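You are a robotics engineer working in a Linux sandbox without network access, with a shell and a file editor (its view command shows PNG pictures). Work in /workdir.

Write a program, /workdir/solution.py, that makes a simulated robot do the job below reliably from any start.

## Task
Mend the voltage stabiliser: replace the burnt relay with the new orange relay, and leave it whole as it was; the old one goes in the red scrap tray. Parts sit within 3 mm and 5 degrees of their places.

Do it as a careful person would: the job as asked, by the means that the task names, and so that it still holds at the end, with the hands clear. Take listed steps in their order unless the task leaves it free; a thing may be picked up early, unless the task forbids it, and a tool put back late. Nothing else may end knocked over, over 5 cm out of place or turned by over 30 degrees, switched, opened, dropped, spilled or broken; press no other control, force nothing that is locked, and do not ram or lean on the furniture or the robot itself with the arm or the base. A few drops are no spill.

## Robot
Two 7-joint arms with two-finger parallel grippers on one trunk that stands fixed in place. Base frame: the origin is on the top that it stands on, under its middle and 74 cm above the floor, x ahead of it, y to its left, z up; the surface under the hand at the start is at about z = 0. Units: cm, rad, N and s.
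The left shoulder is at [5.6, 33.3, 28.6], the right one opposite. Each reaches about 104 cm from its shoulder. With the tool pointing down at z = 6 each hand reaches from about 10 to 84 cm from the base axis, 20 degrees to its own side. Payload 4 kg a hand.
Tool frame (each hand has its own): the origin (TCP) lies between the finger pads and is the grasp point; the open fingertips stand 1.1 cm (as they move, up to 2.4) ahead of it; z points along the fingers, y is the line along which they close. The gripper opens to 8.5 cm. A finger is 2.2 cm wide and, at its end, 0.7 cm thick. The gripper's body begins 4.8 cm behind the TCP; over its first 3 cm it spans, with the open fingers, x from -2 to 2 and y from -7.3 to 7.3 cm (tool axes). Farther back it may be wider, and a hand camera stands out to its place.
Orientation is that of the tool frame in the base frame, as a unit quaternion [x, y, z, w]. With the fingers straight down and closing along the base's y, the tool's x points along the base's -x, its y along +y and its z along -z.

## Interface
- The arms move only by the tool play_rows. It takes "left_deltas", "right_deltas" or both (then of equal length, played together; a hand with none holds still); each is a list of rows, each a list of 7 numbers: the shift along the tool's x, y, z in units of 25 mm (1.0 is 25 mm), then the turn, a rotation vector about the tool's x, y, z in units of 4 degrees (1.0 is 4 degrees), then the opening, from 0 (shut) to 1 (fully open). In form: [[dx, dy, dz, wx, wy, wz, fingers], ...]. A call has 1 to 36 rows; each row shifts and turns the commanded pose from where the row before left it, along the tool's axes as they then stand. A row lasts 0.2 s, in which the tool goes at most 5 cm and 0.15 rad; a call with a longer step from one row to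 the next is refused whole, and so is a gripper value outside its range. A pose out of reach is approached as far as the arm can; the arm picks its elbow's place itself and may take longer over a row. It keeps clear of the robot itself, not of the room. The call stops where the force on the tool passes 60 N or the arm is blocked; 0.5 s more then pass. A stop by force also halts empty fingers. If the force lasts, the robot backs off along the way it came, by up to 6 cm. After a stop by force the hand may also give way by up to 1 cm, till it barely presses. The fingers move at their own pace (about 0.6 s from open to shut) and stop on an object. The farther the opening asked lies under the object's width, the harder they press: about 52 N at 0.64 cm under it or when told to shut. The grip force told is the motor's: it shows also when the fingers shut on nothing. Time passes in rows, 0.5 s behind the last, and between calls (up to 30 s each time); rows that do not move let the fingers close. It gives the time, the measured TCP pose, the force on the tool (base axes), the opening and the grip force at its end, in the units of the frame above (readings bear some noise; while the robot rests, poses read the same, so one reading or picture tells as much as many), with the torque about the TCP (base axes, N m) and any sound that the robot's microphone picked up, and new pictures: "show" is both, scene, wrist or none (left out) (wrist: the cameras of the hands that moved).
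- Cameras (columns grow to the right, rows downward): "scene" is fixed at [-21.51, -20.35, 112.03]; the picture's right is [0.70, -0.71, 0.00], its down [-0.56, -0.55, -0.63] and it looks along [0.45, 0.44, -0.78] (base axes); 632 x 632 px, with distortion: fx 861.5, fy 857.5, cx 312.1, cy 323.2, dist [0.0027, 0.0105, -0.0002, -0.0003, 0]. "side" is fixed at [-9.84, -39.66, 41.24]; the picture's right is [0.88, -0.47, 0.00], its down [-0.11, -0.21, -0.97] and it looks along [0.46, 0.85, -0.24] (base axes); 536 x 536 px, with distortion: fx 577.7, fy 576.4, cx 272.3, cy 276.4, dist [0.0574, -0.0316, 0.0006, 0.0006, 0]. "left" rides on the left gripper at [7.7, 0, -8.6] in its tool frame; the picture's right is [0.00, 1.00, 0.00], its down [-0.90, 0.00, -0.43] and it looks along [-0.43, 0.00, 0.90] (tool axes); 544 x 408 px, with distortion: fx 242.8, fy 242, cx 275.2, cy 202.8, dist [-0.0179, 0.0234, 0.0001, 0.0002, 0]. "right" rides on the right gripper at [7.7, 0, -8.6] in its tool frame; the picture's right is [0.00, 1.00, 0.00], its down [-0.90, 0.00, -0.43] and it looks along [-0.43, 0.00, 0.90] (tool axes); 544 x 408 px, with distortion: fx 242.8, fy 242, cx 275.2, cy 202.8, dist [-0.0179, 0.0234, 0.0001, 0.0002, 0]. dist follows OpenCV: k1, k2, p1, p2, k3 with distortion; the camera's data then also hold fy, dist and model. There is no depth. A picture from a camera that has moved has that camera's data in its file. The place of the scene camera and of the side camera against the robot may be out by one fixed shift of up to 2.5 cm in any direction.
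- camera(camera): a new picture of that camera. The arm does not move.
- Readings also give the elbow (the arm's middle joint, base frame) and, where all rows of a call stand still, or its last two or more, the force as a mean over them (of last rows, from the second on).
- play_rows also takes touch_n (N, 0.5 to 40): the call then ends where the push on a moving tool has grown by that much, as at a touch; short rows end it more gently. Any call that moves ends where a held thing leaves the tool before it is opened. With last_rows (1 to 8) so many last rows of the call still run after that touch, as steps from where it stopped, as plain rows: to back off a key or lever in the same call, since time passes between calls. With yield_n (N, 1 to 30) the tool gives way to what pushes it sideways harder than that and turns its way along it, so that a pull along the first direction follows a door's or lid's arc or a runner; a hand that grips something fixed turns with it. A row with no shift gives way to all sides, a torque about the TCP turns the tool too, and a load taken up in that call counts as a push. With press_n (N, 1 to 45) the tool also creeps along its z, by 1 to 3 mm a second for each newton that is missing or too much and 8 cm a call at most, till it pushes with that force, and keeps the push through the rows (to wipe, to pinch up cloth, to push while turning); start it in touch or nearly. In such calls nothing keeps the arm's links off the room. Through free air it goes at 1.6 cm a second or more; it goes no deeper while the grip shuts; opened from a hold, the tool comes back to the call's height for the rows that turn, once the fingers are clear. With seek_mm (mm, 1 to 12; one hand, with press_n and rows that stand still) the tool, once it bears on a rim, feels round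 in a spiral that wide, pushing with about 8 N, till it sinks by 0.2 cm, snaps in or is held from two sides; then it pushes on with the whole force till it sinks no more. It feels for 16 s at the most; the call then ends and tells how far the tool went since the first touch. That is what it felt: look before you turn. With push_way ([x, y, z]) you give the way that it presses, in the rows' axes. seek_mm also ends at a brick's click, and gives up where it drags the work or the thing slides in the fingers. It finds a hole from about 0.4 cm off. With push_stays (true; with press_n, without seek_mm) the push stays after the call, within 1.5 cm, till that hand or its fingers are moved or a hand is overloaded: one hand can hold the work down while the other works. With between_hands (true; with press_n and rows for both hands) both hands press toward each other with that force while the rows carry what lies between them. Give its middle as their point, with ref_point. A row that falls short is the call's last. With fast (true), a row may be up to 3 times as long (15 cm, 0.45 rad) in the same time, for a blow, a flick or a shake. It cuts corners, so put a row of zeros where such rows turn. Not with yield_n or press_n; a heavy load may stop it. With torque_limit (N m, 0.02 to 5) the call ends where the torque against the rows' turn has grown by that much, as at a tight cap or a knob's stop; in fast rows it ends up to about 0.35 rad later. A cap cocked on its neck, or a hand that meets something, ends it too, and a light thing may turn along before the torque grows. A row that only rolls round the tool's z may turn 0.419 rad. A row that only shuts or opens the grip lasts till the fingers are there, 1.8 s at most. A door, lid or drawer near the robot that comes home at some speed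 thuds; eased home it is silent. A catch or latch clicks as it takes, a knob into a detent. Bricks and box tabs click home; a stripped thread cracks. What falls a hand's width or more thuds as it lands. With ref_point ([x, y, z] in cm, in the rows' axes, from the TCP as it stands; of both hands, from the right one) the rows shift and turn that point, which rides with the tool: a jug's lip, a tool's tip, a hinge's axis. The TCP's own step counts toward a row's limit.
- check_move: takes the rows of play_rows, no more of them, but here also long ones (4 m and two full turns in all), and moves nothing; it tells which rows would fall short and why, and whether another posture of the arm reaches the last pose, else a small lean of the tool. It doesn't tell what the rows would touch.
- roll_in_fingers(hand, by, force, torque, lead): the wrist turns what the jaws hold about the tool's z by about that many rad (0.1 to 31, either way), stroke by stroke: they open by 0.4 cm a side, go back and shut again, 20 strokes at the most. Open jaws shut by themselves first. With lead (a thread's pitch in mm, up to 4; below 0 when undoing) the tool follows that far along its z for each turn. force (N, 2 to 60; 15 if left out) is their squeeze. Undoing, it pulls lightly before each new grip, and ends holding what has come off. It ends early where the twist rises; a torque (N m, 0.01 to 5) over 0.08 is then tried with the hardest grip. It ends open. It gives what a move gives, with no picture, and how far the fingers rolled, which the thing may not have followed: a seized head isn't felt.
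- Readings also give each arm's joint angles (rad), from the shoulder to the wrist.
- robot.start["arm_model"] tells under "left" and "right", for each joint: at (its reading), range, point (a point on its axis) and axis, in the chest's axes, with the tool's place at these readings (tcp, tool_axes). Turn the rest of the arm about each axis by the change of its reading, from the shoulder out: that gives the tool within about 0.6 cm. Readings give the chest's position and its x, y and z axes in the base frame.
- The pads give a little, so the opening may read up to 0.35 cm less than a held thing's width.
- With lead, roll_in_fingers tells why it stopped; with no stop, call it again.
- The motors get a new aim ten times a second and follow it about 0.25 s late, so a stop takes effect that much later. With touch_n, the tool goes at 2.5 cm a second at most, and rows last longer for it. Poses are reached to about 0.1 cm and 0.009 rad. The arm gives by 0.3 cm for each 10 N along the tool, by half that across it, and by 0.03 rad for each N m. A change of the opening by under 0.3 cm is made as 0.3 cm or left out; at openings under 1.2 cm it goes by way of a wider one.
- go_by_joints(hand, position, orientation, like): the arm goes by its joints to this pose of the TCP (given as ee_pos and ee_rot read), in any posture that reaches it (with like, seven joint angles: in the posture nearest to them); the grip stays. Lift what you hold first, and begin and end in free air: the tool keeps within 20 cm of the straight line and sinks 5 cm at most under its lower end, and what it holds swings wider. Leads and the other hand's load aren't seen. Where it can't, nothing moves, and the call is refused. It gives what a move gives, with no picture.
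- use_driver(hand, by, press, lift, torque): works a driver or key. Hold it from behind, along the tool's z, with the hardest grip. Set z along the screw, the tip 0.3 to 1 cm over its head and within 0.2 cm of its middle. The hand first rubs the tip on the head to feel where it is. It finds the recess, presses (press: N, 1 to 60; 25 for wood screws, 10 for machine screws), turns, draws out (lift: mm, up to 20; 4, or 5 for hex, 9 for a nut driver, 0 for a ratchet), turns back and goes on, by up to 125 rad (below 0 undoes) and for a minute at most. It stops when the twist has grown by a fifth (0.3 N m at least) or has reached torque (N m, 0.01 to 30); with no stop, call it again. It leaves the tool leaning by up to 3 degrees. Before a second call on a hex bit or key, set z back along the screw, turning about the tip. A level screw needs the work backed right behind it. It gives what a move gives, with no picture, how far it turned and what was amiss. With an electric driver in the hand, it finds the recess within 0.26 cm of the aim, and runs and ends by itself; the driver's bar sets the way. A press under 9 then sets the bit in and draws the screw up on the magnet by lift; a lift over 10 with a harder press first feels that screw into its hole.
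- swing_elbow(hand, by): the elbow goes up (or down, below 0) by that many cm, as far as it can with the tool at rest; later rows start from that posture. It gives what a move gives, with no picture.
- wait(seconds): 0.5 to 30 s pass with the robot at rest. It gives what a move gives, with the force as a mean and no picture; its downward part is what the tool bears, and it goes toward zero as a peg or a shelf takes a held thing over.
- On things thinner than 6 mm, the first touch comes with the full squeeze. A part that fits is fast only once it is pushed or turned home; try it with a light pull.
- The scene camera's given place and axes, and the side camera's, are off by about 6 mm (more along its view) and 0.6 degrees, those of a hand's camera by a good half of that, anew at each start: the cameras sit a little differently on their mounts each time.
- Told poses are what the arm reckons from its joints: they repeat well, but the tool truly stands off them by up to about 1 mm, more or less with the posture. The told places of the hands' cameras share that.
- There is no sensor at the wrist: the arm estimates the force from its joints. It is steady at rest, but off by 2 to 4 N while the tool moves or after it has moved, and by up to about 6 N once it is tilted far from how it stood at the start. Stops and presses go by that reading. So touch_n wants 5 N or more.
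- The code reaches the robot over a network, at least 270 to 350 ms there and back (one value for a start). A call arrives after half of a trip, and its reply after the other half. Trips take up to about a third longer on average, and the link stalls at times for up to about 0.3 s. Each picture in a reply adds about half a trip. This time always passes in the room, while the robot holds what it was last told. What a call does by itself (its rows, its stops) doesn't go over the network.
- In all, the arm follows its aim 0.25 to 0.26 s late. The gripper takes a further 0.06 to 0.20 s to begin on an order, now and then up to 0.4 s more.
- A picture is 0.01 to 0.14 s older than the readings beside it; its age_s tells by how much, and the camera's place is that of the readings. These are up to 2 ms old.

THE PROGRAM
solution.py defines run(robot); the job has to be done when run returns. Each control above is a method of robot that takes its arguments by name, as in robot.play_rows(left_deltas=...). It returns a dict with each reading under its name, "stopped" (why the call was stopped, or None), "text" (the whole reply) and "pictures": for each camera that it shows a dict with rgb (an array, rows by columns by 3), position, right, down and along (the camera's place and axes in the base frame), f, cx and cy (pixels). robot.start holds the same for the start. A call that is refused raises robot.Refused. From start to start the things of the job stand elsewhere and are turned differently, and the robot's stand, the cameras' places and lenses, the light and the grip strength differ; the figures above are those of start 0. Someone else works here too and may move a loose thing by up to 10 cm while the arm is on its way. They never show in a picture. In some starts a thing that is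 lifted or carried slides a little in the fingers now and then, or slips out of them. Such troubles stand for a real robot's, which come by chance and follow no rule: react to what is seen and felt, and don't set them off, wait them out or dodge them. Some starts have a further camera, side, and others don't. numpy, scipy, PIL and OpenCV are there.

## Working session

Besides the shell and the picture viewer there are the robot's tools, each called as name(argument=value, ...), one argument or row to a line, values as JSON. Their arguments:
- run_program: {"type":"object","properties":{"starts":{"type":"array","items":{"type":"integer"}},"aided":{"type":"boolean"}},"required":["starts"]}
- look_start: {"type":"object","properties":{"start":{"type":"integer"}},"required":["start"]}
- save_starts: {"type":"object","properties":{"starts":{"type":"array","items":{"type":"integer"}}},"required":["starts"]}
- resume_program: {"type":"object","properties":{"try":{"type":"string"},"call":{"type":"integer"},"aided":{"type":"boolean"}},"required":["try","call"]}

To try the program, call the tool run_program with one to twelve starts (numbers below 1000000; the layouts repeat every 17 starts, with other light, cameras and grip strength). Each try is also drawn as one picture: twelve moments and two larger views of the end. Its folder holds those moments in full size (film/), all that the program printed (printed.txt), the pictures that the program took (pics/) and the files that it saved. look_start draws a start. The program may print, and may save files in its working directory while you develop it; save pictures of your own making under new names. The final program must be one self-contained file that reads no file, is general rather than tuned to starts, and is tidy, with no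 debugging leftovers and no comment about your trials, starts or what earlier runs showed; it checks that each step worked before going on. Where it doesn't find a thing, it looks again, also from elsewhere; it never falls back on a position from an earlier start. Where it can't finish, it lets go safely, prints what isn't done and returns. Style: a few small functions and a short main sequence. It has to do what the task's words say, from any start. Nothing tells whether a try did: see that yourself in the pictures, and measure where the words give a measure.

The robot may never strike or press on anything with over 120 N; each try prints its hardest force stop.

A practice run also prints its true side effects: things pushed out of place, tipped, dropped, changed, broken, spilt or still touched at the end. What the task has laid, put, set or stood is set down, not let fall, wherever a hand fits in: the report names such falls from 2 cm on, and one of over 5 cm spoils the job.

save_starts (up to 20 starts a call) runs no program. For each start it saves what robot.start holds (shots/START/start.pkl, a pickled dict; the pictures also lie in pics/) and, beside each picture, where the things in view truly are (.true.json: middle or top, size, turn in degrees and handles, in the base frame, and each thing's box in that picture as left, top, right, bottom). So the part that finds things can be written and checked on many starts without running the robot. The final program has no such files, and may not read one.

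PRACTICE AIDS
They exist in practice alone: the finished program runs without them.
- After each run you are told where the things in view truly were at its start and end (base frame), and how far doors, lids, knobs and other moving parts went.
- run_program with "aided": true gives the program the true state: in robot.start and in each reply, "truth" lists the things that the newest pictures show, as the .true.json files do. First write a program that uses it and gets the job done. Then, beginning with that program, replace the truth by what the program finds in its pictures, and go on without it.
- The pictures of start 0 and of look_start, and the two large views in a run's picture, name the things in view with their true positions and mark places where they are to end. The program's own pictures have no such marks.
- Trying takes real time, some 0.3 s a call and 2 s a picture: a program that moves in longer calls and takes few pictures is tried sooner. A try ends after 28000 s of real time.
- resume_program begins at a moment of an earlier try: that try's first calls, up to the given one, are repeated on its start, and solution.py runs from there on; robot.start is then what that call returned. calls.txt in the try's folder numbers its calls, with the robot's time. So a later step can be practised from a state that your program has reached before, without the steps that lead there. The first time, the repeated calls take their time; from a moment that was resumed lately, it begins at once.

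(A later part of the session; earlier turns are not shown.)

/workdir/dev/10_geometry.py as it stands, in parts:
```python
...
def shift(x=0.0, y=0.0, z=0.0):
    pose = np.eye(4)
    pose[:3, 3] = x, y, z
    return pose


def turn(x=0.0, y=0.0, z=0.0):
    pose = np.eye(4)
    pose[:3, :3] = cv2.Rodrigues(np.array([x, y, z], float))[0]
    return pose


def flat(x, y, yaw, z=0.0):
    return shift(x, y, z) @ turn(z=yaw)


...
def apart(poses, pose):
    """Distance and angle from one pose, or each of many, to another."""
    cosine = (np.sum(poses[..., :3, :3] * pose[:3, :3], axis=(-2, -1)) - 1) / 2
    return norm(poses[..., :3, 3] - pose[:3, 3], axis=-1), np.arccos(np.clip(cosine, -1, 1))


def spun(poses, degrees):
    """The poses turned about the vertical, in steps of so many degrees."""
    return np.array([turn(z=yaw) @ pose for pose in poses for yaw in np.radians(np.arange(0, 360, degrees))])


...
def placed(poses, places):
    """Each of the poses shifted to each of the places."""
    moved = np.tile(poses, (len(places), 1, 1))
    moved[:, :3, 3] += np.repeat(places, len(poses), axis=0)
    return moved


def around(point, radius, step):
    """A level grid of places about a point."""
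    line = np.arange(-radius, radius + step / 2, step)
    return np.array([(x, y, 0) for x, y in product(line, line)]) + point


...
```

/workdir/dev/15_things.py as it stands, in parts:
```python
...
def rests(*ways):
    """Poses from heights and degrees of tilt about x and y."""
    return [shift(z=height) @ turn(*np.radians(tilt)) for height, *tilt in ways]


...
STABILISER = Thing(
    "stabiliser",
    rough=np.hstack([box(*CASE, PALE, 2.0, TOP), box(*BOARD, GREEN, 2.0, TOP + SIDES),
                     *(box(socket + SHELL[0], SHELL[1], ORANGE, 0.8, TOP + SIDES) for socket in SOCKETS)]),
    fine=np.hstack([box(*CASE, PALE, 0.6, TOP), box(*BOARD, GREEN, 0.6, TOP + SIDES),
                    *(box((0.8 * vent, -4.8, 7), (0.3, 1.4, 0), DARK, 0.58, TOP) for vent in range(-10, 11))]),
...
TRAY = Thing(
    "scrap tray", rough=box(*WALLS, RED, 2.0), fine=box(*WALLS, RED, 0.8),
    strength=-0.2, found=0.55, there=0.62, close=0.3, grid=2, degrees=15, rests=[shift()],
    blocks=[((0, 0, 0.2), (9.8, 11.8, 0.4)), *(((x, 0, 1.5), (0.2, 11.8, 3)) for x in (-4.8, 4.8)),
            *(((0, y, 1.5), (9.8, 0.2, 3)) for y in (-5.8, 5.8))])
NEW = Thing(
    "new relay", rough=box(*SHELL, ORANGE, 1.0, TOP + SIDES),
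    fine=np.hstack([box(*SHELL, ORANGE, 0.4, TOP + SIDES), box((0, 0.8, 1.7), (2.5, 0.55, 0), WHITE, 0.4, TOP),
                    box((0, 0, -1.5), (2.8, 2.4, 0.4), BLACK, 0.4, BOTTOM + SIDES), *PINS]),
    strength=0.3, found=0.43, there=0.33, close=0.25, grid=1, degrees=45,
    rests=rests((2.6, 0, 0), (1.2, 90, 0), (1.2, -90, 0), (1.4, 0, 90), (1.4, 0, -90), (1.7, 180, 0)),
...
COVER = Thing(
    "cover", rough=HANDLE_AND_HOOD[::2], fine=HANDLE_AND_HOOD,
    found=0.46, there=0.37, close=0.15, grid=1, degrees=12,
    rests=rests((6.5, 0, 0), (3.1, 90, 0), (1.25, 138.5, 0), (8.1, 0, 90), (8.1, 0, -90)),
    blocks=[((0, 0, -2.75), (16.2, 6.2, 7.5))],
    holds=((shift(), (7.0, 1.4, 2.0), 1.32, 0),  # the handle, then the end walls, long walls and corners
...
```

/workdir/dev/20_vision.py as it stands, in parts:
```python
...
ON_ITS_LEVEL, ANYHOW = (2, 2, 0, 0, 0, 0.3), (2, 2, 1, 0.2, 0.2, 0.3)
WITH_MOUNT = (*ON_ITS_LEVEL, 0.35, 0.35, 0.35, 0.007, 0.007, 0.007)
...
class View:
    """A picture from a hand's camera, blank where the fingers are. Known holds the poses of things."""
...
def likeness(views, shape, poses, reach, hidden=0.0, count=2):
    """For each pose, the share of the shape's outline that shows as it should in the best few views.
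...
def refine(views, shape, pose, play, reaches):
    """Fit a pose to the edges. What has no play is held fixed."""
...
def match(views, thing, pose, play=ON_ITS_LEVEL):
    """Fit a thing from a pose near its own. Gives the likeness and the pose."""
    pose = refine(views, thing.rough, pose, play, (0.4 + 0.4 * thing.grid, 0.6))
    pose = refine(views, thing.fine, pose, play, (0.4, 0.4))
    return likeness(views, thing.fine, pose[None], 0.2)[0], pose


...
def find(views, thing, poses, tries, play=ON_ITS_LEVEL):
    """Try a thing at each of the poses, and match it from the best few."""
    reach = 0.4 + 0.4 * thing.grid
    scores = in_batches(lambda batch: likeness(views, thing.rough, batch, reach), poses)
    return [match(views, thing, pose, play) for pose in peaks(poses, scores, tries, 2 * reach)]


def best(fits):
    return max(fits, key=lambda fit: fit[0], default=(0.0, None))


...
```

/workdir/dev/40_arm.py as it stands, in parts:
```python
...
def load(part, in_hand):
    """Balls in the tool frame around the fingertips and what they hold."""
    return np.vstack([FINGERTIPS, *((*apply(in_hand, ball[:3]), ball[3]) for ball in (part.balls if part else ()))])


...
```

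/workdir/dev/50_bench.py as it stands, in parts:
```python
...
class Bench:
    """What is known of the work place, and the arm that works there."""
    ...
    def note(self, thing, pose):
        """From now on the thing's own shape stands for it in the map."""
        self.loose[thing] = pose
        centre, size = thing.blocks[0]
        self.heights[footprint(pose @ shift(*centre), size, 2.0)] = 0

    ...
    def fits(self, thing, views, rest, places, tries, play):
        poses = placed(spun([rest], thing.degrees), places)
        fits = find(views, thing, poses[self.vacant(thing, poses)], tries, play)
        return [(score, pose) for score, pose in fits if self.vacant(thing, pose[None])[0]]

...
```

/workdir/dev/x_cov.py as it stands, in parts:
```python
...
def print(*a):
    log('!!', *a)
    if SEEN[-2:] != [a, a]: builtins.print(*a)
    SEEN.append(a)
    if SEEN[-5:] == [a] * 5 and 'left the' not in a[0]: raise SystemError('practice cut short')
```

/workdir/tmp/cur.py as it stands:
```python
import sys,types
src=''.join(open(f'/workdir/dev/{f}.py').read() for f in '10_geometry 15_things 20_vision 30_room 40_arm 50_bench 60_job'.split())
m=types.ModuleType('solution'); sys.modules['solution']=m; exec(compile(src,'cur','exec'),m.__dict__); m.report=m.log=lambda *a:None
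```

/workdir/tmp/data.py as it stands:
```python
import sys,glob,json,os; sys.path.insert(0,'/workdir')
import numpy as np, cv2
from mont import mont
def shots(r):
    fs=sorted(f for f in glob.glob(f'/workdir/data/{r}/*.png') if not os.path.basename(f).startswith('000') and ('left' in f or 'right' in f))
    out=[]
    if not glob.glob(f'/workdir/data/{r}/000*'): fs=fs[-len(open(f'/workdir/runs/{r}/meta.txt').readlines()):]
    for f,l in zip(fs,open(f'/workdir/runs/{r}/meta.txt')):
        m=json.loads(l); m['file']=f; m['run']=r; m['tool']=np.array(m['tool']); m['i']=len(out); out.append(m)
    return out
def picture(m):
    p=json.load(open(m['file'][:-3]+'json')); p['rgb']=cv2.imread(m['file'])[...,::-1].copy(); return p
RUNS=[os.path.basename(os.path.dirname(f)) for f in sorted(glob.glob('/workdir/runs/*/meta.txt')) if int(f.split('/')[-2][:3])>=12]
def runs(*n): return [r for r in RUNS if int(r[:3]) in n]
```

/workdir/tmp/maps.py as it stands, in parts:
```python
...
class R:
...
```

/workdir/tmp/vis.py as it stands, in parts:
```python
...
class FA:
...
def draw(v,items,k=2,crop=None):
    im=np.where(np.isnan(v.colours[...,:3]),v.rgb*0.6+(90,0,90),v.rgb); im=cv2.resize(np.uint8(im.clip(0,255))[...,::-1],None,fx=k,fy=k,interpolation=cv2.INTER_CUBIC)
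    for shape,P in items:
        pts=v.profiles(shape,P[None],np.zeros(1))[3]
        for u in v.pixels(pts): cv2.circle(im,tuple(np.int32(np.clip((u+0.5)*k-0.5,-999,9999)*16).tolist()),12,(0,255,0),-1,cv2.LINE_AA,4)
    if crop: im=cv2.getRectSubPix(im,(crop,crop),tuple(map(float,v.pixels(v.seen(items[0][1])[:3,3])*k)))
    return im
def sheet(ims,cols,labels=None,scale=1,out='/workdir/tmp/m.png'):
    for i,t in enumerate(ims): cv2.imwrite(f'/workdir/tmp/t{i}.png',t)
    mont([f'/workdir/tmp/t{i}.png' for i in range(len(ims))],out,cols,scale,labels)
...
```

View /workdir/tmp/m.png

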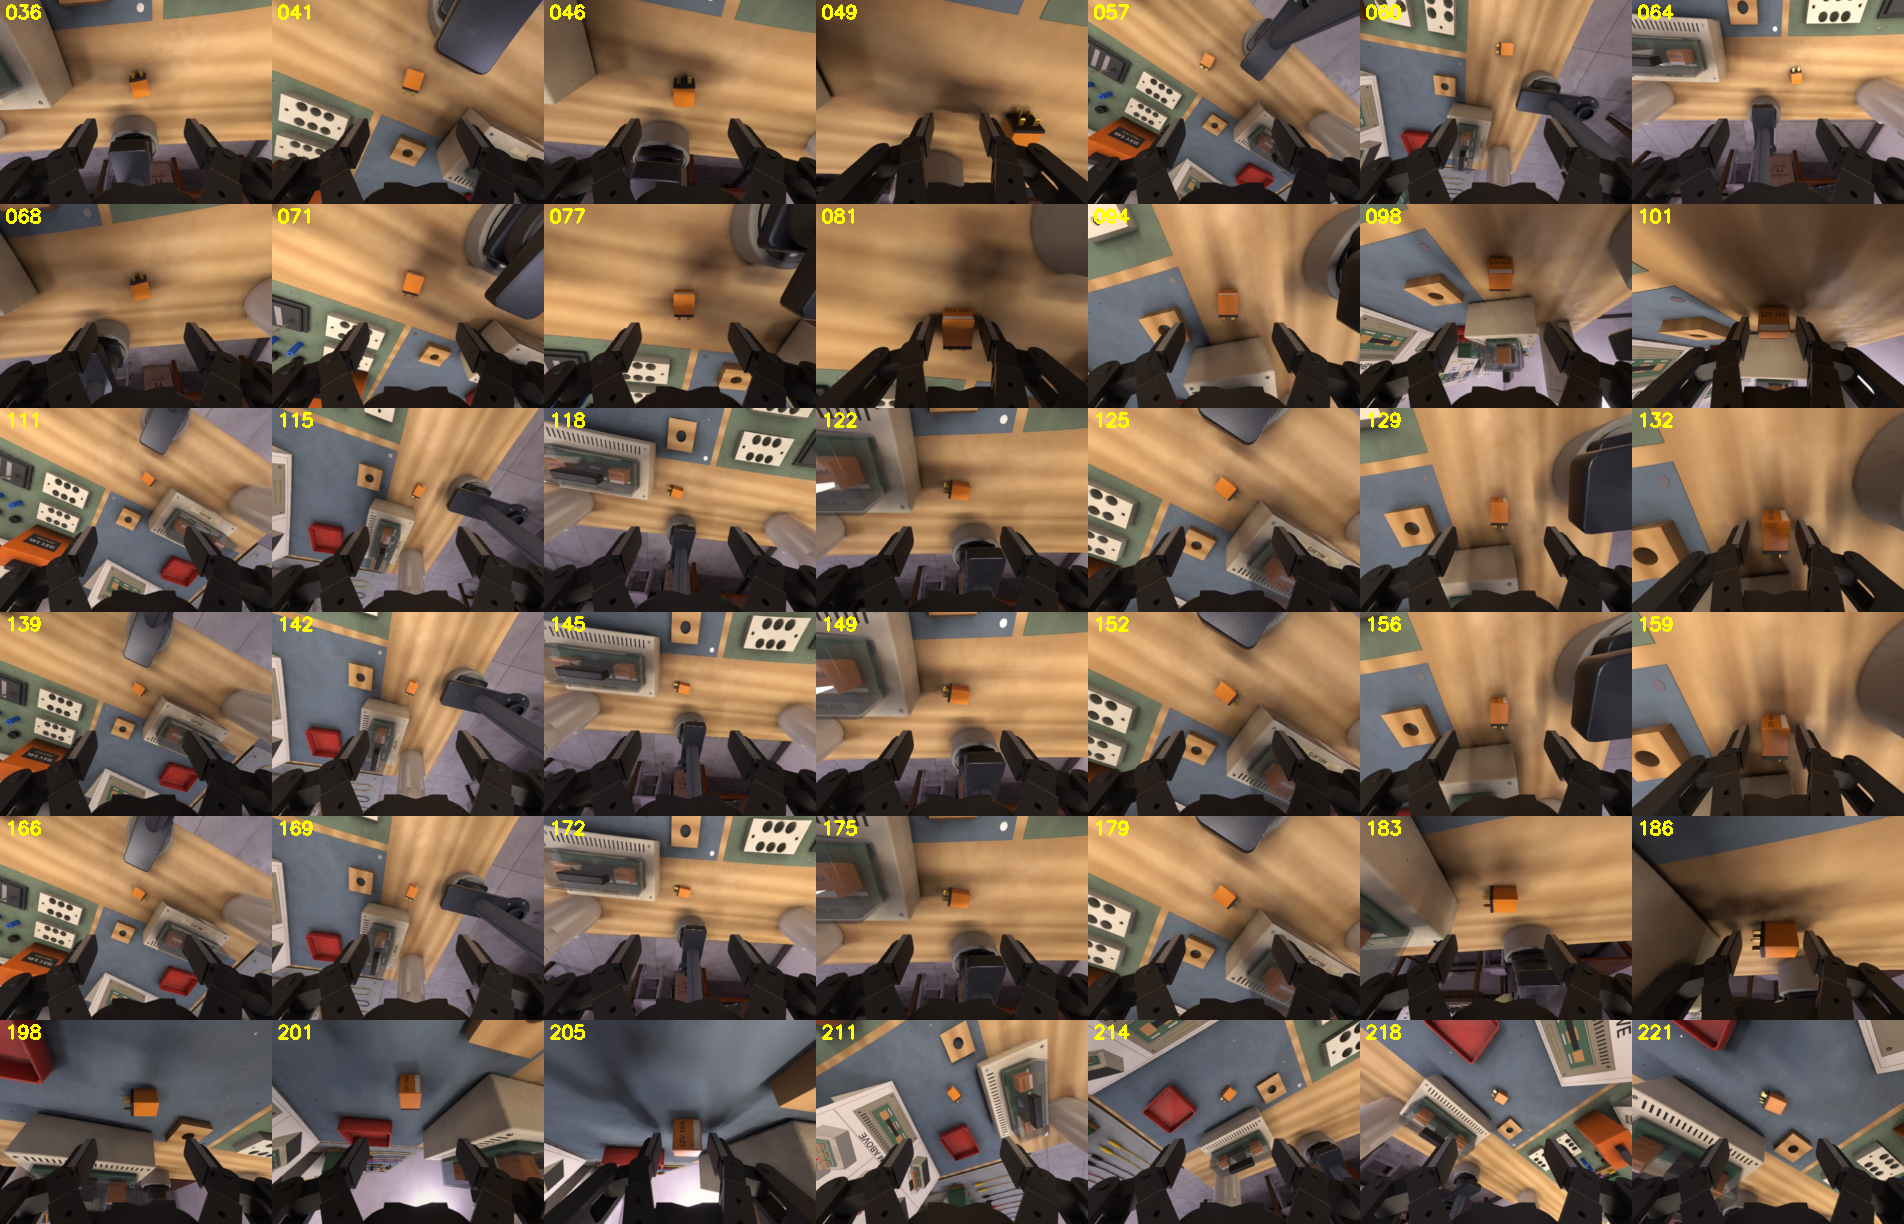

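```bash
cd /workdir; grep -h "^confirm.*new relay" runs/04[6-9]*/log.txt runs/05*/log.txt runs/06*/log.txt | sort -k5 -n | cut -c1-130 | head -40; grep -h "^confirm.*new relay" runs/04[6-9]*/log.txt runs/05*/log.txt runs/06*/log.txt | wc -l; cat tmp/ck.py; sed -n 1,40p tmp/cd.py; ls data | tr '\n' ' '
```

```text
confirm #14 new relay -0.01 [ 1.08 21.85  1.2 ] err [ 8.33 -4.25  0.  ] yaw -9.4 tilt 90/90
confirm #15 new relay 0.38 [36.03 11.95  1.2 ] err [-0.05 -0.04  0.  ] yaw -0.1 tilt 90/90
confirm #26 new relay 0.41 [36.   18.13  2.6 ] err [-0.    0.13 -0.03] yaw -0.2 tilt 0/0
confirm #23 new relay 0.42 [35.92 19.93  2.6 ] err [-0.08 -0.17 -0.03] yaw -0.2 tilt 0/0
confirm #28 new relay 0.46 [39.98  6.08  2.6 ] err [-0.02  0.08 -0.03] yaw 0.3 tilt 0/0
confirm #26 new relay 0.48 [37.95  5.86  2.6 ] err [-0.05 -0.04 -0.03] yaw 0.2 tilt 0/0
confirm #26 new relay 0.48 [38.02  9.98  2.6 ] err [ 0.02 -0.02 -0.03] yaw 0.4 tilt 0/0
confirm #26 new relay 0.5 [34.02  5.88  2.6 ] err [ 0.02 -0.02 -0.03] yaw 0.6 tilt 0/0
confirm #30 new relay 0.5 [36.09 11.95  2.6 ] err [-0.01 -0.15 -0.03] yaw 0.3 tilt 0/0
confirm #26 new relay 0.51 [37.95  3.86  2.6 ] err [-0.05  0.06 -0.03] yaw 0.2 tilt 0/0
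confirm #55 new relay 0.52 [34.03  7.98  2.6 ] 
confirm #17 new relay 0.53 [38.09 10.01  1.2 ] err [0.1  0.03 0.  ] yaw 0.3 tilt 90/90
confirm #28 new relay 0.53 [34.    9.98  2.6 ] err [-0.    0.18 -0.03] yaw 0.7 tilt 0/0
confirm #17 new relay 0.54 [29.99  6.09  1.2 ] err [-0.04  0.21  0.  ] yaw 0.1 tilt 90/90
confirm #15 new relay 0.55 [38.01 11.89  1.2 ] err [ 0.01 -0.    0.  ] yaw 0.0 tilt 90/90
confirm #35 new relay 0.55 [34.03 12.08  2.6 ] err [ 0.03  0.08 -0.03] yaw -0.2 tilt 0/0
confirm #12 new relay 0.56 [39.11 32.37  1.2 ] err [ 0.03 -0.06  0.  ] yaw 0.1 tilt 90/90
confirm #15 new relay 0.56 [38.18  6.02  1.2 ] err [-0.01  0.03  0.  ] yaw 0.1 tilt 90/90
confirm #30 new relay 0.56 [34.02 10.06  2.6 ] err [ 0.02 -0.04 -0.03] yaw 0.4 tilt 0/0
confirm #33 new relay 0.56 [32.04  3.98  1.2 ] 
confirm #15 new relay 0.59 [36.1  14.18  1.2 ] err [0. 0. 0.] yaw -0.3 tilt 90/90
confirm #19 new relay 0.59 [32.08  9.92  1.2 ] err [-0.02 -0.18  0.  ] yaw -0.2 tilt 90/90
confirm #24 new relay 0.59 [30.   6.1  1.2] err [-0.02  0.01  0.  ] yaw -0.1 tilt 90/90
confirm #19 new relay 0.61 [34.    7.94  1.2 ] err [ 0.01 -0.06  0.  ] yaw 0.2 tilt 90/90
confirm #16 new relay 0.68 [ 1.03 21.79  1.2 ] err [-0.03 -0.01  0.  ] yaw -0.2 tilt 90/90
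confirm #12 new relay 0.7 [26.69 -5.67  1.2 ] err [ 0.05 -0.    0.  ] yaw 0.4 tilt 90/90
confirm #12 new relay 0.74 [39.86 19.63  1.2 ] err [-0.03 -0.    0.  ] yaw 0.0 tilt 90/90
confirm #15 new relay 0.78 [37.96  6.    1.2 ] err [-0.03 -0.03  0.  ] yaw -0.3 tilt 90/90
confirm #14 new relay 0.8 [30.68 14.08  1.2 ] err [0.04 0.14 0.  ] yaw 0.1 tilt 90/90
confirm #30 new relay 0.8 [19.16 -0.93  1.2 ] 
confirm #12 new relay 0.84 [12.06 -2.07  1.2 ] err [-0.01 -0.1   0.  ] yaw -0.2 tilt 90/90
confirm #12 new relay 0.87 [10.53 11.76  1.2 ] err [-0.05  0.03  0.  ] yaw -0.0 tilt 90/90
confirm #14 new relay 0.87 [ 1.14 22.03  1.2 ] err [0.09 0.23 0.  ] yaw -0.2 tilt 90/90
confirm #21 new relay 0.88 [-7.28 26.16  1.2 ] err [0.04 0.03 0.  ] yaw 0.3 tilt 90/90
confirm #12 new relay 0.9 [23.03 25.97  1.2 ] err [-0.02 -0.08  0.  ] yaw 0.2 tilt 90/90
confirm #16 new relay 0.9 [-6.24 16.01  1.2 ] err [-0.02  0.02  0.  ] yaw 0.6 tilt 90/90
36
from sw import *
C=cases(('check','confirm'),tuple(map(int,sys.argv[1:])))
alt=replace(COVER,rough=np.hstack([box((0,0,0),(6.7,1.35,2),SMOKY,.8),box((0,0,-3.8),(16.1,6,5.4),SMOKY,2.5)]),fine=np.hstack([box((0,0,0),(6.7,1.35,2),SMOKY,.4),box((0,0,-3.8),(16.1,6,5.4),SMOKY,.8)]))
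alt2=replace(COVER,rough=SKETCH[::2],fine=SKETCH)
def one(c):
    V=[sview(c['ms'][0])]; o=[]
    for th in (COVER,alt,alt2):
        if c['kind']=='confirm': o+=[likeness(V,th.fine,c['P'][None],.4,.12)[0],0]; continue
        fits=[match(V,th,g) for g in placed(c['P'][None],around((0,0,0),.7,.7))]; P=max(fits,key=lambda f:f[0]-.08*apart(f[1],c['P'])[0])[1]
        o+=[likeness(V,th.fine,P[None],.2,.34)[0],perr(P,c['P'])[0]]
    return o
with Pool(2) as p: O=np.array(p.map(one,C))
np.set_printoptions(precision=2,suppress=True,linewidth=200)
K=np.array([c['kind']+' '+('up' if c['tilt']<45 else 'end' if abs(c['P'][2,0])>.9 else 'side' if c['tilt']<100 else 'back') for c in C])
for k in sorted(set(K)):
    o=O[K==k]; print(k,len(o),*[f"| sc {np.percentile(o[:,2*j],[0,25,50])} err {np.percentile(o[:,2*j+1],[50,100])}" for j in range(3)])
import cur,time
from maps import *
def cases(kinds=('locate',),rs=(62,63)):
    out=[]
    for r in runs(*rs):
        if not os.path.exists(f'/workdir/runs/{r}/cover.txt'): continue
        S=shots(r); last=None
        for l in open(f'/workdir/runs/{r}/cover.txt'):
            c=json.loads(l); P=np.array(c['pose'])
            if c['kind'] not in kinds: continue
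            if c['kind']=='locate':
                if last is not None and apart(P,last)[0]<0.5: continue
                last=P
            out.append(dict(run=r,kind=c['kind'],ms=[S[i] for i in c['shots']],P=P,tilt=round(np.degrees(np.arccos(np.clip(P[2,2],-1,1))))))
    return out
062_start11 062_start6 062_start8 063_start11 063_start14 063_start16 063_start3 063_start6 064_start14 064_start16 064_start3 064_start6 064_start8 065_start16 065_start3 066_start312 066_start401 066_start402 066_start403 066_start404 066_start405 066_start406 066_start407 066_start408 066_start409 066_start410 066_start411 067_start412 067_start413 067_start414 067_start415 067_start416 067_start417 067_start418 067_start419 067_start420 067_start421 067_start422 067_start423 
```

```bash
cd /workdir; python - <<'E'
import cv2,glob,numpy as np,json,os
# the picture before each renewed search in the starts that reported a move
ims=[]
for r in ['066_start405','066_start407','066_start408','066_start410','066_start411','067_start414','067_start416','067_start419']:
    fs=sorted(glob.glob(f'data/{r}/*left.png')); z=[json.load(open(f[:-3]+'json'))['position'][2] for f in fs]
    for i in range(11,len(fs)-3):
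        if min(z[i+1:i+4])>31.5 and z[i]<31.5:
            for k in (i-1,i):
                im=cv2.resize(cv2.imread(fs[k]),(320,240),interpolation=cv2.INTER_AREA); cv2.putText(im,r[-3:]+' '+os.path.basename(fs[k])[:3],(5,18),0,0.6,(0,255,255),2); ims.append(im)
ims+=[ims[0]*0]*(-len(ims)%6)
cv2.imwrite('tmp/m2.png',np.vstack([np.hstack(ims[i:i+6]) for i in range(0,len(ims),6)]))
E
```

```text
(no output)
```

View /workdir/tmp/m2.png

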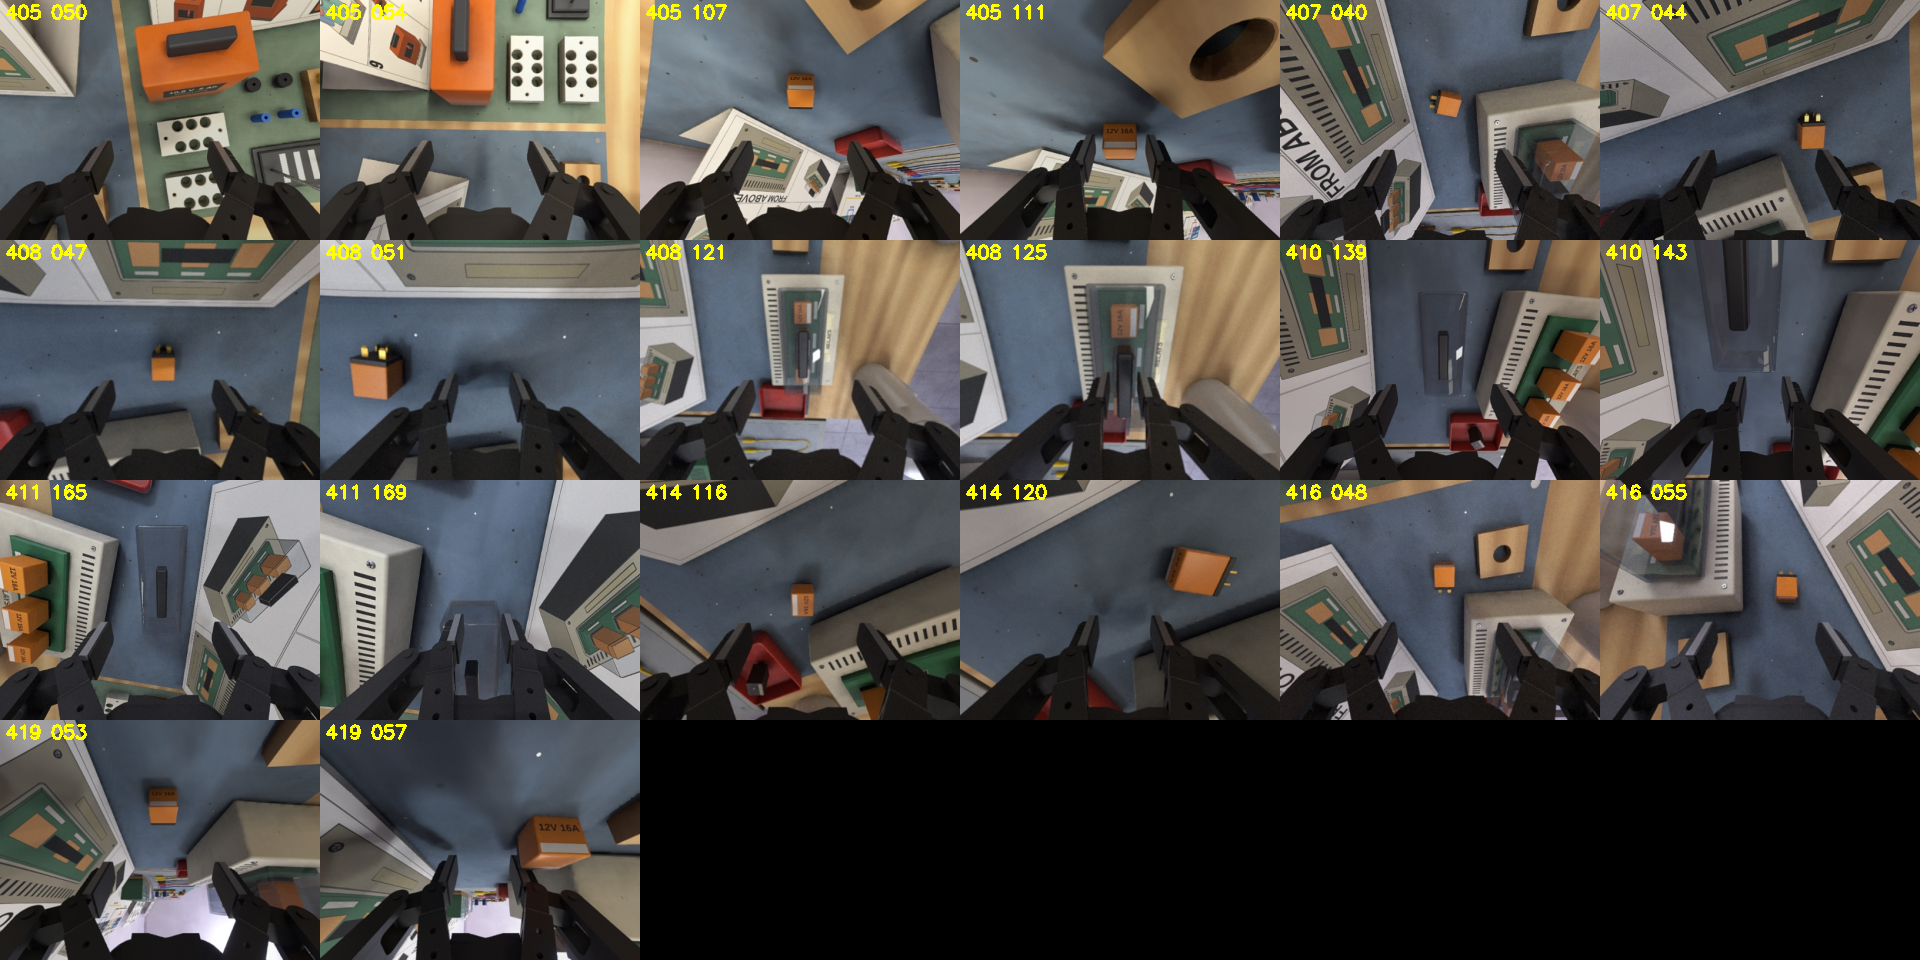

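```bash
cd /workdir/tmp; cat maps.py | head -40; ls -la cur.py; cat f312.py | head -30
```

```text
import sys,pickle; sys.path.insert(0,'/workdir')
from data import *
import solution as s
from solution import *
from vis import FA, sheet
import builtins; print=builtins.print; s.log=lambda *a: None
class R:
    Refused=KeyError
    start=pickle.load(open('/workdir/shots/5/start.pkl','rb'))
    def check_move(s,**k): return {}
TH={t.name:t for t in (STABILISER,TRAY,NEW,BURNT,COVER)}
def sview(m):
    a=FA(); a.mount_error=np.array(m['mount']); a.m=m; return View(a,picture(m),{TH[n]:np.array(p) for n,p in m['loose'].items()})
def bench_at(r,i):
    S=shots(r); b=Bench(R()); b.arm,b.idle_arm=b.idle_arm,b.arm
    b.heights,b.bare=map_table([sview(m) for m in S[:5] if m["tag"].startswith("survey")])
    for m in (S[11],S[i]):
        b.loose={}
        for n,p in m['loose'].items(): b.note(TH[n],np.array(p))
    return b,S
def mapim(room):
    im=cv2.applyColorMap(np.uint8(room.heights.clip(0,27)*9),cv2.COLORMAP_JET); im[room.bare]=255
    im[::10,::10]=0
    return cv2.resize(im[::-1,:30:-1],None,fx=4,fy=4,interpolation=0)
if __name__=='__main__':
    ims=[]
    for r in runs(*map(int,sys.argv[1:])):
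        if len(shots(r))>10: b,S=bench_at(r,11); ims+=[mapim(b.room())]
    sheet(ims+[cv2.imread(S[1]['file']),cv2.imread(S[3]['file'])],3)
-rw-r--r-- 1 agent agent 281 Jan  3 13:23 cur.py
from maps import *
from vis import draw
RUN='/workdir/runs/058_start312/pics/'
st=R.start
def told(p):
    T=np.eye(4); T[:3]=np.transpose([p[k] for k in("right","down","along","position")]); return T
T0=shift(*st['left_ee_pos'])@turn(*Rotation.from_quat(st['left_ee_rot']).as_rotvec())
MOUNT=inv(T0)@told(st['pictures']['left'])
A=FA()
CASEP=flat(19.9,14.4,np.radians(88)); TRAYP=flat(23.2,35.2,np.radians(91))
def V(i,known=None,op=8.5):
    m=dict(file=f'{RUN}{i:03d}_left.png',opening=op); p=picture(m); m['tool']=told(p)@inv(MOUNT); A.m=m
    return View(A,p,{STABILISER:CASEP,TRAY:TRAYP} if known is None else known)
IDS=[int(os.path.basename(f)[:3]) for f in sorted(glob.glob(RUN+'*left.png'))][1:]
b=Bench(R()); b.arm,b.idle_arm=b.idle_arm,b.arm
sv=[V(i,{}) for i in IDS[:5]]; cv=[V(i,{}) for i in IDS[5:7]]
P=refine(cv,STABILISER.rough,CASEP,WITH_MOUNT,(1.2,.6)); P=refine(sv+cv,STABILISER.fine,P,WITH_MOUNT,(.4,.4))
h,b.bare=map_table(sv); b.heights=np.minimum(b.heights,h); b.note(STABILISER,CASEP); b.note(TRAY,TRAYP); b.seated={NEW}; b.seats[NEW]=shift(*SOCKETS[1])
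b.loose[BURNT]=flat(23.5,34.7,np.radians(-149),3.0)
def desc(P): return f"{P[:3,3].round(1)} mid {apply(P,(0,0,-2.7)).round(1)} yaw {np.degrees(heading(P[:,0])):.0f} tilt {np.degrees(np.arccos(P[2,2])):.0f}"
if __name__=='__main__':
    print(A.mount_error,P[:3,3])
    views=[V(i) for i in (191,194,197)]
    F=[]
    for t in range(-180,180,10):
        g=shift(28.9,33.9,4.8)@turn(z=np.radians(-89))@turn(np.radians(t))@shift(z=2.7)
        F.append(match(views,COVER,g,ANYHOW))
    for sc,P in sorted(F,key=lambda f:-f[0])[:6]: print(round(sc,2),desc(P))
    P=best(F)[1]; np.save('p312.npy',P)
    sheet([draw(V(i),[(COVER.fine,P)],3,480) for i in (191,194,197,201,204,207)],3)
```

```bash
cd /workdir/tmp; cat > f422.py <<'E'
from maps import *
from vis import draw
np.set_printoptions(precision=2,suppress=True,linewidth=200)
RUN='/workdir/data/067_start422/'
st=R.start
def told(p):
    T=np.eye(4); T[:3]=np.transpose([p[k] for k in("right","down","along","position")]); return T
T0=shift(*st['left_ee_pos'])@turn(*Rotation.from_quat(st['left_ee_rot']).as_rotvec())
MOUNT=inv(T0)@told(st['pictures']['left'])
A=FA()
CASEP=flat(18.6,20,np.radians(88)); TRAYP=flat(37.9,31,np.radians(4))
def V(i,known=None,op=8.5):
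    m=dict(file=f'{RUN}{i:03d}_left.png',opening=op); p=picture(m); m['tool']=told(p)@inv(MOUNT); A.m=m
    return View(A,p,{STABILISER:CASEP,TRAY:TRAYP} if known is None else known)
IDS=[int(os.path.basename(f)[:3]) for f in sorted(glob.glob(RUN+'*left.png'))][1:]
b=Bench(R()); b.arm,b.idle_arm=b.idle_arm,b.arm
sv=[V(i,{}) for i in IDS[:5]]; cv=[V(i,{}) for i in IDS[5:7]]
P=refine(cv,STABILISER.rough,CASEP,WITH_MOUNT,(1.2,.6)); P=refine(sv+cv,STABILISER.fine,P,WITH_MOUNT,(.4,.4))
b.note(STABILISER,CASEP); b.note(TRAY,TRAYP)
print(A.mount_error,P[:3,3])
ims=[]
for ids,xy,ck,cf in (((122,125),(15,3),129,132),((149,152),(15,3),156,159),((221,224),(34,12),201,205)):
    views=[V(i) for i in ids]
    g=best(b.fits(NEW,views,NEW.rests[1],around((*xy,0),5,1),8,ON_ITS_LEVEL))[1]
    for k,rest in enumerate(NEW.rests):
      for play in (ON_ITS_LEVEL,ANYHOW):
        sc,P=best(b.fits(NEW,views,rest,around((*g[:2,3],0),2,1),8,play))
        s2,P2=match([V(ck)],NEW,P); v=V(cf,op=4.4)
        print(ids,k,'any' if play is ANYHOW else 'lev',round(sc,2),P[:3,3],P[2,:3],'check',round(s2,2),P2[:3,3],'confirm fine/rough',likeness([v],NEW.fine,P2[None],.4,.22),likeness([v],NEW.rough,P2[None],.4,.22),likeness([v],NEW.fine,P2[None],.2,.22))
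        if k in (3,4) and play is ON_ITS_LEVEL: ims.append(draw(v,[(NEW.fine,P2)],3,400))
sheet(ims,3)
E
python f422.py; grep -n -A8 "def sheet" vis.py
```

```text
[-0.36  0.34  0.43  0.    0.    0.  ] [18.65 19.92  0.  ]
(122, 125) 0 lev 0.27 [13.3   3.16  2.6 ] [0. 0. 1.] check 0.15 [13.22  2.74  2.6 ] confirm fine/rough [0.08] [0.17] [0.05]
(122, 125) 0 any 0.33 [13.11  3.16  2.06] [-0.1  -0.15  0.98] check 0.25 [13.    2.72  2.06] confirm fine/rough [0.33] [0.52] [0.26]
(122, 125) 1 lev 0.69 [13.06  3.37  1.2 ] [0. 1. 0.] check 0.49 [13.07  3.54  1.2 ] confirm fine/rough [0.25] [0.64] [0.36]
(122, 125) 1 any 0.7 [12.98  3.39  1.13] [-0.17  0.99  0.  ] check 0.4 [12.93  3.61  1.13] confirm fine/rough [0.15] [0.75] [0.21]
(122, 125) 2 lev 0.57 [13.06  3.38  1.2 ] [ 0. -1.  0.] check 0.34 [13.06  3.54  1.2 ] confirm fine/rough [0.39] [0.64] [0.45]
(122, 125) 2 any 0.57 [12.96  3.39  1.12] [ 0.18 -0.98  0.01] check 0.29 [12.91  3.62  1.12] confirm fine/rough [0.34] [0.74] [0.38]
(122, 125) 3 lev 0.77 [13.14  3.36  1.4 ] [-1.  0.  0.] check 0.57 [13.2   3.33  1.4 ] confirm fine/rough [0.3] [0.72] [0.37]
(122, 125) 3 any 0.75 [13.18  3.35  1.4 ] [-1.    0.04  0.02] check 0.57 [13.26  3.32  1.4 ] confirm fine/rough [0.26] [0.64] [0.33]
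(122, 125) 4 lev 0.76 [13.13  3.36  1.4 ] [1. 0. 0.] check 0.7 [13.21  3.34  1.4 ] confirm fine/rough [0.5] [0.72] [0.6]
(122, 125) 4 any 0.74 [13.1   3.35  1.38] [1.   0.04 0.02] check 0.68 [13.16  3.34  1.38] confirm fine/rough [0.5] [0.62] [0.6]
(122, 125) 5 lev 0.15 [10.77  3.57  1.7 ] [ 0.  0. -1.] check 0.07 [10.97  4.25  1.7 ] confirm fine/rough [0.14] [0.09] [0.19]
(122, 125) 5 any 0.21 [13.54  4.71  3.54] [ 0.04 -0.07 -1.  ] check 0.16 [13.28  4.93  3.54] confirm fine/rough [-0.04] [-0.14] [0.01]
(149, 152) 0 lev 0.28 [13.28  3.11  2.6 ] [0. 0. 1.] check 0.15 [12.98  2.67  2.6 ] confirm fine/rough [0.24] [0.2] [0.28]
(149, 152) 0 any 0.39 [13.12  3.15  2.01] [-0.09 -0.16  0.98] check 0.24 [13.01  2.94  2.01] confirm fine/rough [0.28] [0.3] [0.3]
(149, 152) 1 lev 0.7 [13.06  3.37  1.2 ] [0. 1. 0.] check 0.39 [13.06  3.54  1.2 ] confirm fine/rough [0.22] [0.64] [0.25]
(149, 152) 1 any 0.71 [13.    3.39  1.14] [-0.17  0.99  0.  ] check 0.37 [12.95  3.58  1.14] confirm fine/rough [0.23] [0.7] [0.25]
(149, 152) 2 lev 0.56 [13.06  3.38  1.2 ] [ 0. -1.  0.] check 0.36 [13.05  3.54  1.2 ] confirm fine/rough [0.33] [0.64] [0.32]
(149, 152) 2 any 0.58 [12.99  3.4   1.12] [ 0.17 -0.99  0.01] check 0.35 [13.34  3.52  1.12] confirm fine/rough [0.24] [0.46] [0.18]
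(149, 152) 3 lev 0.77 [13.15  3.35  1.4 ] [-1.  0.  0.] check 0.51 [13.18  3.31  1.4 ] confirm fine/rough [0.28] [0.68] [0.38]
(149, 152) 3 any 0.76 [13.19  3.34  1.38] [-1.    0.05  0.01] check 0.51 [13.24  3.31  1.38] confirm fine/rough [0.2] [0.68] [0.26]
(149, 152) 4 lev 0.77 [13.15  3.35  1.4 ] [1. 0. 0.] check 0.7 [13.19  3.32  1.4 ] confirm fine/rough [0.47] [0.68] [0.58]
(149, 152) 4 any 0.76 [13.11  3.35  1.36] [1.   0.03 0.  ] check 0.69 [13.15  3.34  1.36] confirm fine/rough [0.47] [0.63] [0.59]
(149, 152) 5 lev 0.14 [10.77  3.44  1.7 ] [ 0.  0. -1.] check 0.15 [10.82  3.44  1.7 ] confirm fine/rough [0.18] [0.18] [0.22]
(149, 152) 5 any 0.24 [12.07  3.34  2.42] [ 0.08 -0.44 -0.89] check 0.15 [12.5   3.83  2.42] confirm fine/rough [0.11] [0.26] [0.08]
(221, 224) 0 lev 0.33 [32.63 13.87  2.6 ] [0. 0. 1.] check 0.13 [32.64 13.66  2.6 ] confirm fine/rough [0.2] [0.46] [0.17]
(221, 224) 0 any 0.43 [32.46 13.78  1.39] [0.06 0.03 1.  ] check 0.43 [32.53 13.72  1.39] confirm fine/rough [0.43] [0.53] [0.47]
(221, 224) 1 lev 0.65 [32.32 14.1   1.2 ] [0. 1. 0.] check 0.57 [32.14 14.61  1.2 ] confirm fine/rough [0.29] [0.68] [0.3]
(221, 224) 1 any 0.65 [32.4  14.12  1.37] [ 0.16  0.99 -0.01] check 0.43 [32.31 14.32  1.37] confirm fine/rough [0.24] [0.52] [0.27]
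(221, 224) 2 lev 0.62 [32.31 14.09  1.2 ] [ 0. -1.  0.] check 0.24 [32.26 14.12  1.2 ] confirm fine/rough [0.23] [0.8] [0.23]
(221, 224) 2 any 0.62 [32.27 13.95  1.61] [-0.05 -1.    0.07] check 0.41 [32.26 14.07  1.61] confirm fine/rough [0.16] [0.48] [0.12]
(221, 224) 3 lev 0.74 [32.38 14.03  1.4 ] [-1.  0.  0.] check 0.55 [32.42 14.06  1.4 ] confirm fine/rough [0.1] [0.63] [0.12]
(221, 224) 3 any 0.74 [32.4  14.02  1.47] [-1.    0.01  0.02] check 0.54 [32.46 13.99  1.47] confirm fine/rough [0.12] [0.61] [0.15]
(221, 224) 4 lev 0.76 [32.38 14.03  1.4 ] [1. 0. 0.] check 0.83 [32.42 14.07  1.4 ] confirm fine/rough [0.39] [0.63] [0.45]
(221, 224) 4 any 0.78 [32.38 14.02  1.48] [1.   0.01 0.01] check 0.81 [32.44 13.98  1.48] confirm fine/rough [0.37] [0.57] [0.42]
(221, 224) 5 lev 0.18 [30.2  13.01  1.7 ] [ 0.  0. -1.] check 0.08 [30.18 13.36  1.7 ] confirm fine/rough [0.24] [0.27] [0.24]
(221, 224) 5 any 0.21 [30.24 13.    1.5 ] [ 0.01  0.06 -1.  ] check 0.09 [30.12 13.25  1.5 ] confirm fine/rough [0.29] [0.36] [0.35]
20:def sheet(ims,cols,labels=None,scale=1,out='/workdir/tmp/m.png'):
21-    for i,t in enumerate(ims): cv2.imwrite(f'/workdir/tmp/t{i}.png',t)
22-    mont([f'/workdir/tmp/t{i}.png' for i in range(len(ims))],out,cols,scale,labels)
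23-def true(m,n):
24-    x=m['known'][n]; P=shift(*x['centre'])@turn(z=np.radians(x['yaw']))@turn(x=np.radians(90*round(x['tilt']/90)))
25-    return P@shift(z={'clear cover':2.7,'voltage stabiliser':-3.9,'red scrap tray':-1.5}.get(n,0.45 if x['tilt']>45 else 0.4))
26-def calibrated(r):
27-    S=shots(r); a=FA(); V=[a.view(m) for m in S if m['tag'] in('survey','study')]
28-    if len(V)>4:
```

```bash
cd /workdir/tmp; cat > cf2.py <<'E'
from maps import *
from multiprocessing import Pool
np.set_printoptions(precision=2,suppress=True,linewidth=200)
st=R.start
def told(p):
    T=np.eye(4); T[:3]=np.transpose([p[k] for k in("right","down","along","position")]); return T
T0=shift(*st['left_ee_pos'])@turn(*Rotation.from_quat(st['left_ee_rot']).as_rotvec())
MOUNT=inv(T0)@told(st['pictures']['left'])
LAY={401:(34.9,22.6,86),402:(20,27.8,82),403:(32.6,36.1,115),404:(28.6,27,108),405:(18.6,20,88),406:(22.5,19.8,97),407:(28.6,28.2,95),408:(24.1,20.8,92),409:(35.9,22.4,96.5),410:(21.8,20.2,84),411:(19.4,18.7,87),412:(19,20.6,86),413:(20.6,31.1,94),414:(20,14.4,88),415:(14.6,15.6,101),416:(22.1,35.3,84),417:(27.6,36.4,123)}
LAY={k%17:v for k,v in LAY.items()}
def one(RUN):
    A=FA(); x,y,d=LAY[int(RUN[-3:])%17]; C=flat(x,y,np.radians(d)); out=[]
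    fs=sorted(glob.glob(RUN+'/*left.png'))[1:]
    def tool(f): return told(json.load(open(f[:-3]+'json')))@inv(MOUNT)
    def V(f,known=None,op=8.5):
        m=dict(file=f,opening=op,tool=tool(f)); A.m=m
        return View(A,picture(m),{STABILISER:C} if known is None else known)
    sv=[V(f,{}) for f in fs[:5]]; cv=[V(f,{}) for f in fs[5:7]]
    C=refine(cv,STABILISER.rough,C,WITH_MOUNT,(1.2,.6)); C=refine(sv+cv,STABILISER.fine,C,WITH_MOUNT,(.4,.4))
    for f,g in zip(fs,fs[1:]):
        a,b=tool(f),tool(g); d=(a-b)[:3,3]
        if apart(a,b)[1]>.3 or norm(d[:2])>1.5 or not 3<d[2]<7.5: continue
        v=V(f)
        if norm((b-C)[:2,3])<2.5: th=STABILISER; sc,P=match([v],th,C); op=3.0
        elif b[2,3]>6: th=COVER; sc,P=best(find([v],th,placed(spun(th.rests[:1],10),around((*b[:2,3],0),1,1)),4)); op=3.4
        else: th=NEW; sc,P=best(sum([find([v],th,placed(spun([r],15),around((*b[:2,3],0),1,1)),4) for r in th.rests[:5]],[])); op=4.6
        w=V(g,op=op)
        out.append((th.name,RUN[-3:],g[-12:-9],round(sc,2),*[round(likeness([w],sh,P[None],.4,th.close-.03)[0],2) for sh in (th.fine,th.rough)],*[round(likeness([w],sh,(shift(dx,dy)@P)[None],.4,th.close-.03)[0],2) for dx,dy in ((3,1),) for sh in (th.fine,th.rough)]))
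    return out
with Pool(2) as p: O=sum(p.map(one,sorted(glob.glob('/workdir/data/06[67]*'))),[])
for n in ('new relay','cover','stabiliser'):
    o=[x for x in O if x[0]==n]; a=np.array([x[3:] for x in o]); print(n,len(o)); print(np.percentile(a,[0,10,50,90,100],axis=0))
    for x in sorted(o,key=lambda x:min(x[4:6]))[:8]: print('  ',*x[1:])
E
time python cf2.py
```

```text
new relay 78
[[ 0.42 -0.04 -0.1  -0.24 -0.22]
 [ 0.51  0.35  0.41 -0.05 -0.14]
 [ 0.83  0.51  0.69  0.04  0.02]
 [ 0.94  0.8   0.8   0.15  0.22]
 [ 0.99  0.84  0.87  0.21  0.62]]
   408 051 0.94 0.19 -0.1 0.1 0.31
   419 057 0.89 -0.04 -0.05 0.2 0.12
   414 120 0.44 0.08 -0.04 0.08 0.2
   422 049 0.95 0.09 0.04 0.12 -0.04
   312 155 0.43 0.09 0.66 0.06 0.01
   404 149 0.42 0.2 0.4 0.02 -0.17
   407 163 0.51 0.23 0.54 0.15 0.23
   417 120 0.51 0.29 0.42 0.03 -0.21
cover 26
[[ 0.23 -0.09 -0.04 -0.04 -0.11]
 [ 0.69  0.12  0.09  0.01  0.  ]
 [ 0.86  0.71  0.74  0.13  0.14]
 [ 0.99  0.84  0.82  0.23  0.21]
 [ 0.99  0.84  0.84  0.27  0.26]]
   410 143 0.84 -0.09 -0.02 0.06 0.03
   422 077 0.23 -0.07 -0.04 -0.04 0.06
   411 169 0.76 0.05 0.01 0.08 0.16
   401 235 0.26 0.2 0.17 0.02 -0.02
   403 202 0.95 0.56 0.56 -0.01 0.06
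   415 158 0.7 0.61 0.61 0.02 -0.02
   411 198 0.87 0.7 0.62 0.11 0.1
   423 158 0.88 0.63 0.64 0.21 0.19
stabiliser 93
[[ 0.61  0.37  0.37 -0.1  -0.11]
 [ 0.75  0.48  0.43 -0.04 -0.02]
 [ 0.86  0.56  0.53  0.02  0.06]
 [ 0.96  0.59  0.62  0.07  0.11]
 [ 0.97  0.61  0.73  0.25  0.2 ]]
   413 156 0.79 0.37 0.44 -0.08 -0.03
   420 119 0.96 0.53 0.37 0.07 0.07
   402 107 0.86 0.41 0.39 -0.09 -0.05
   415 115 0.88 0.46 0.39 0.05 0.09
   408 207 0.95 0.52 0.4 0.02 0.14
   404 129 0.9 0.48 0.41 0.07 0.06
   421 137 0.91 0.47 0.41 0.05 0.06
   423 114 0.91 0.5 0.42 0.01 0.1
real	0m27.056s
user	0m49.007s
sys	0m0.683s
```

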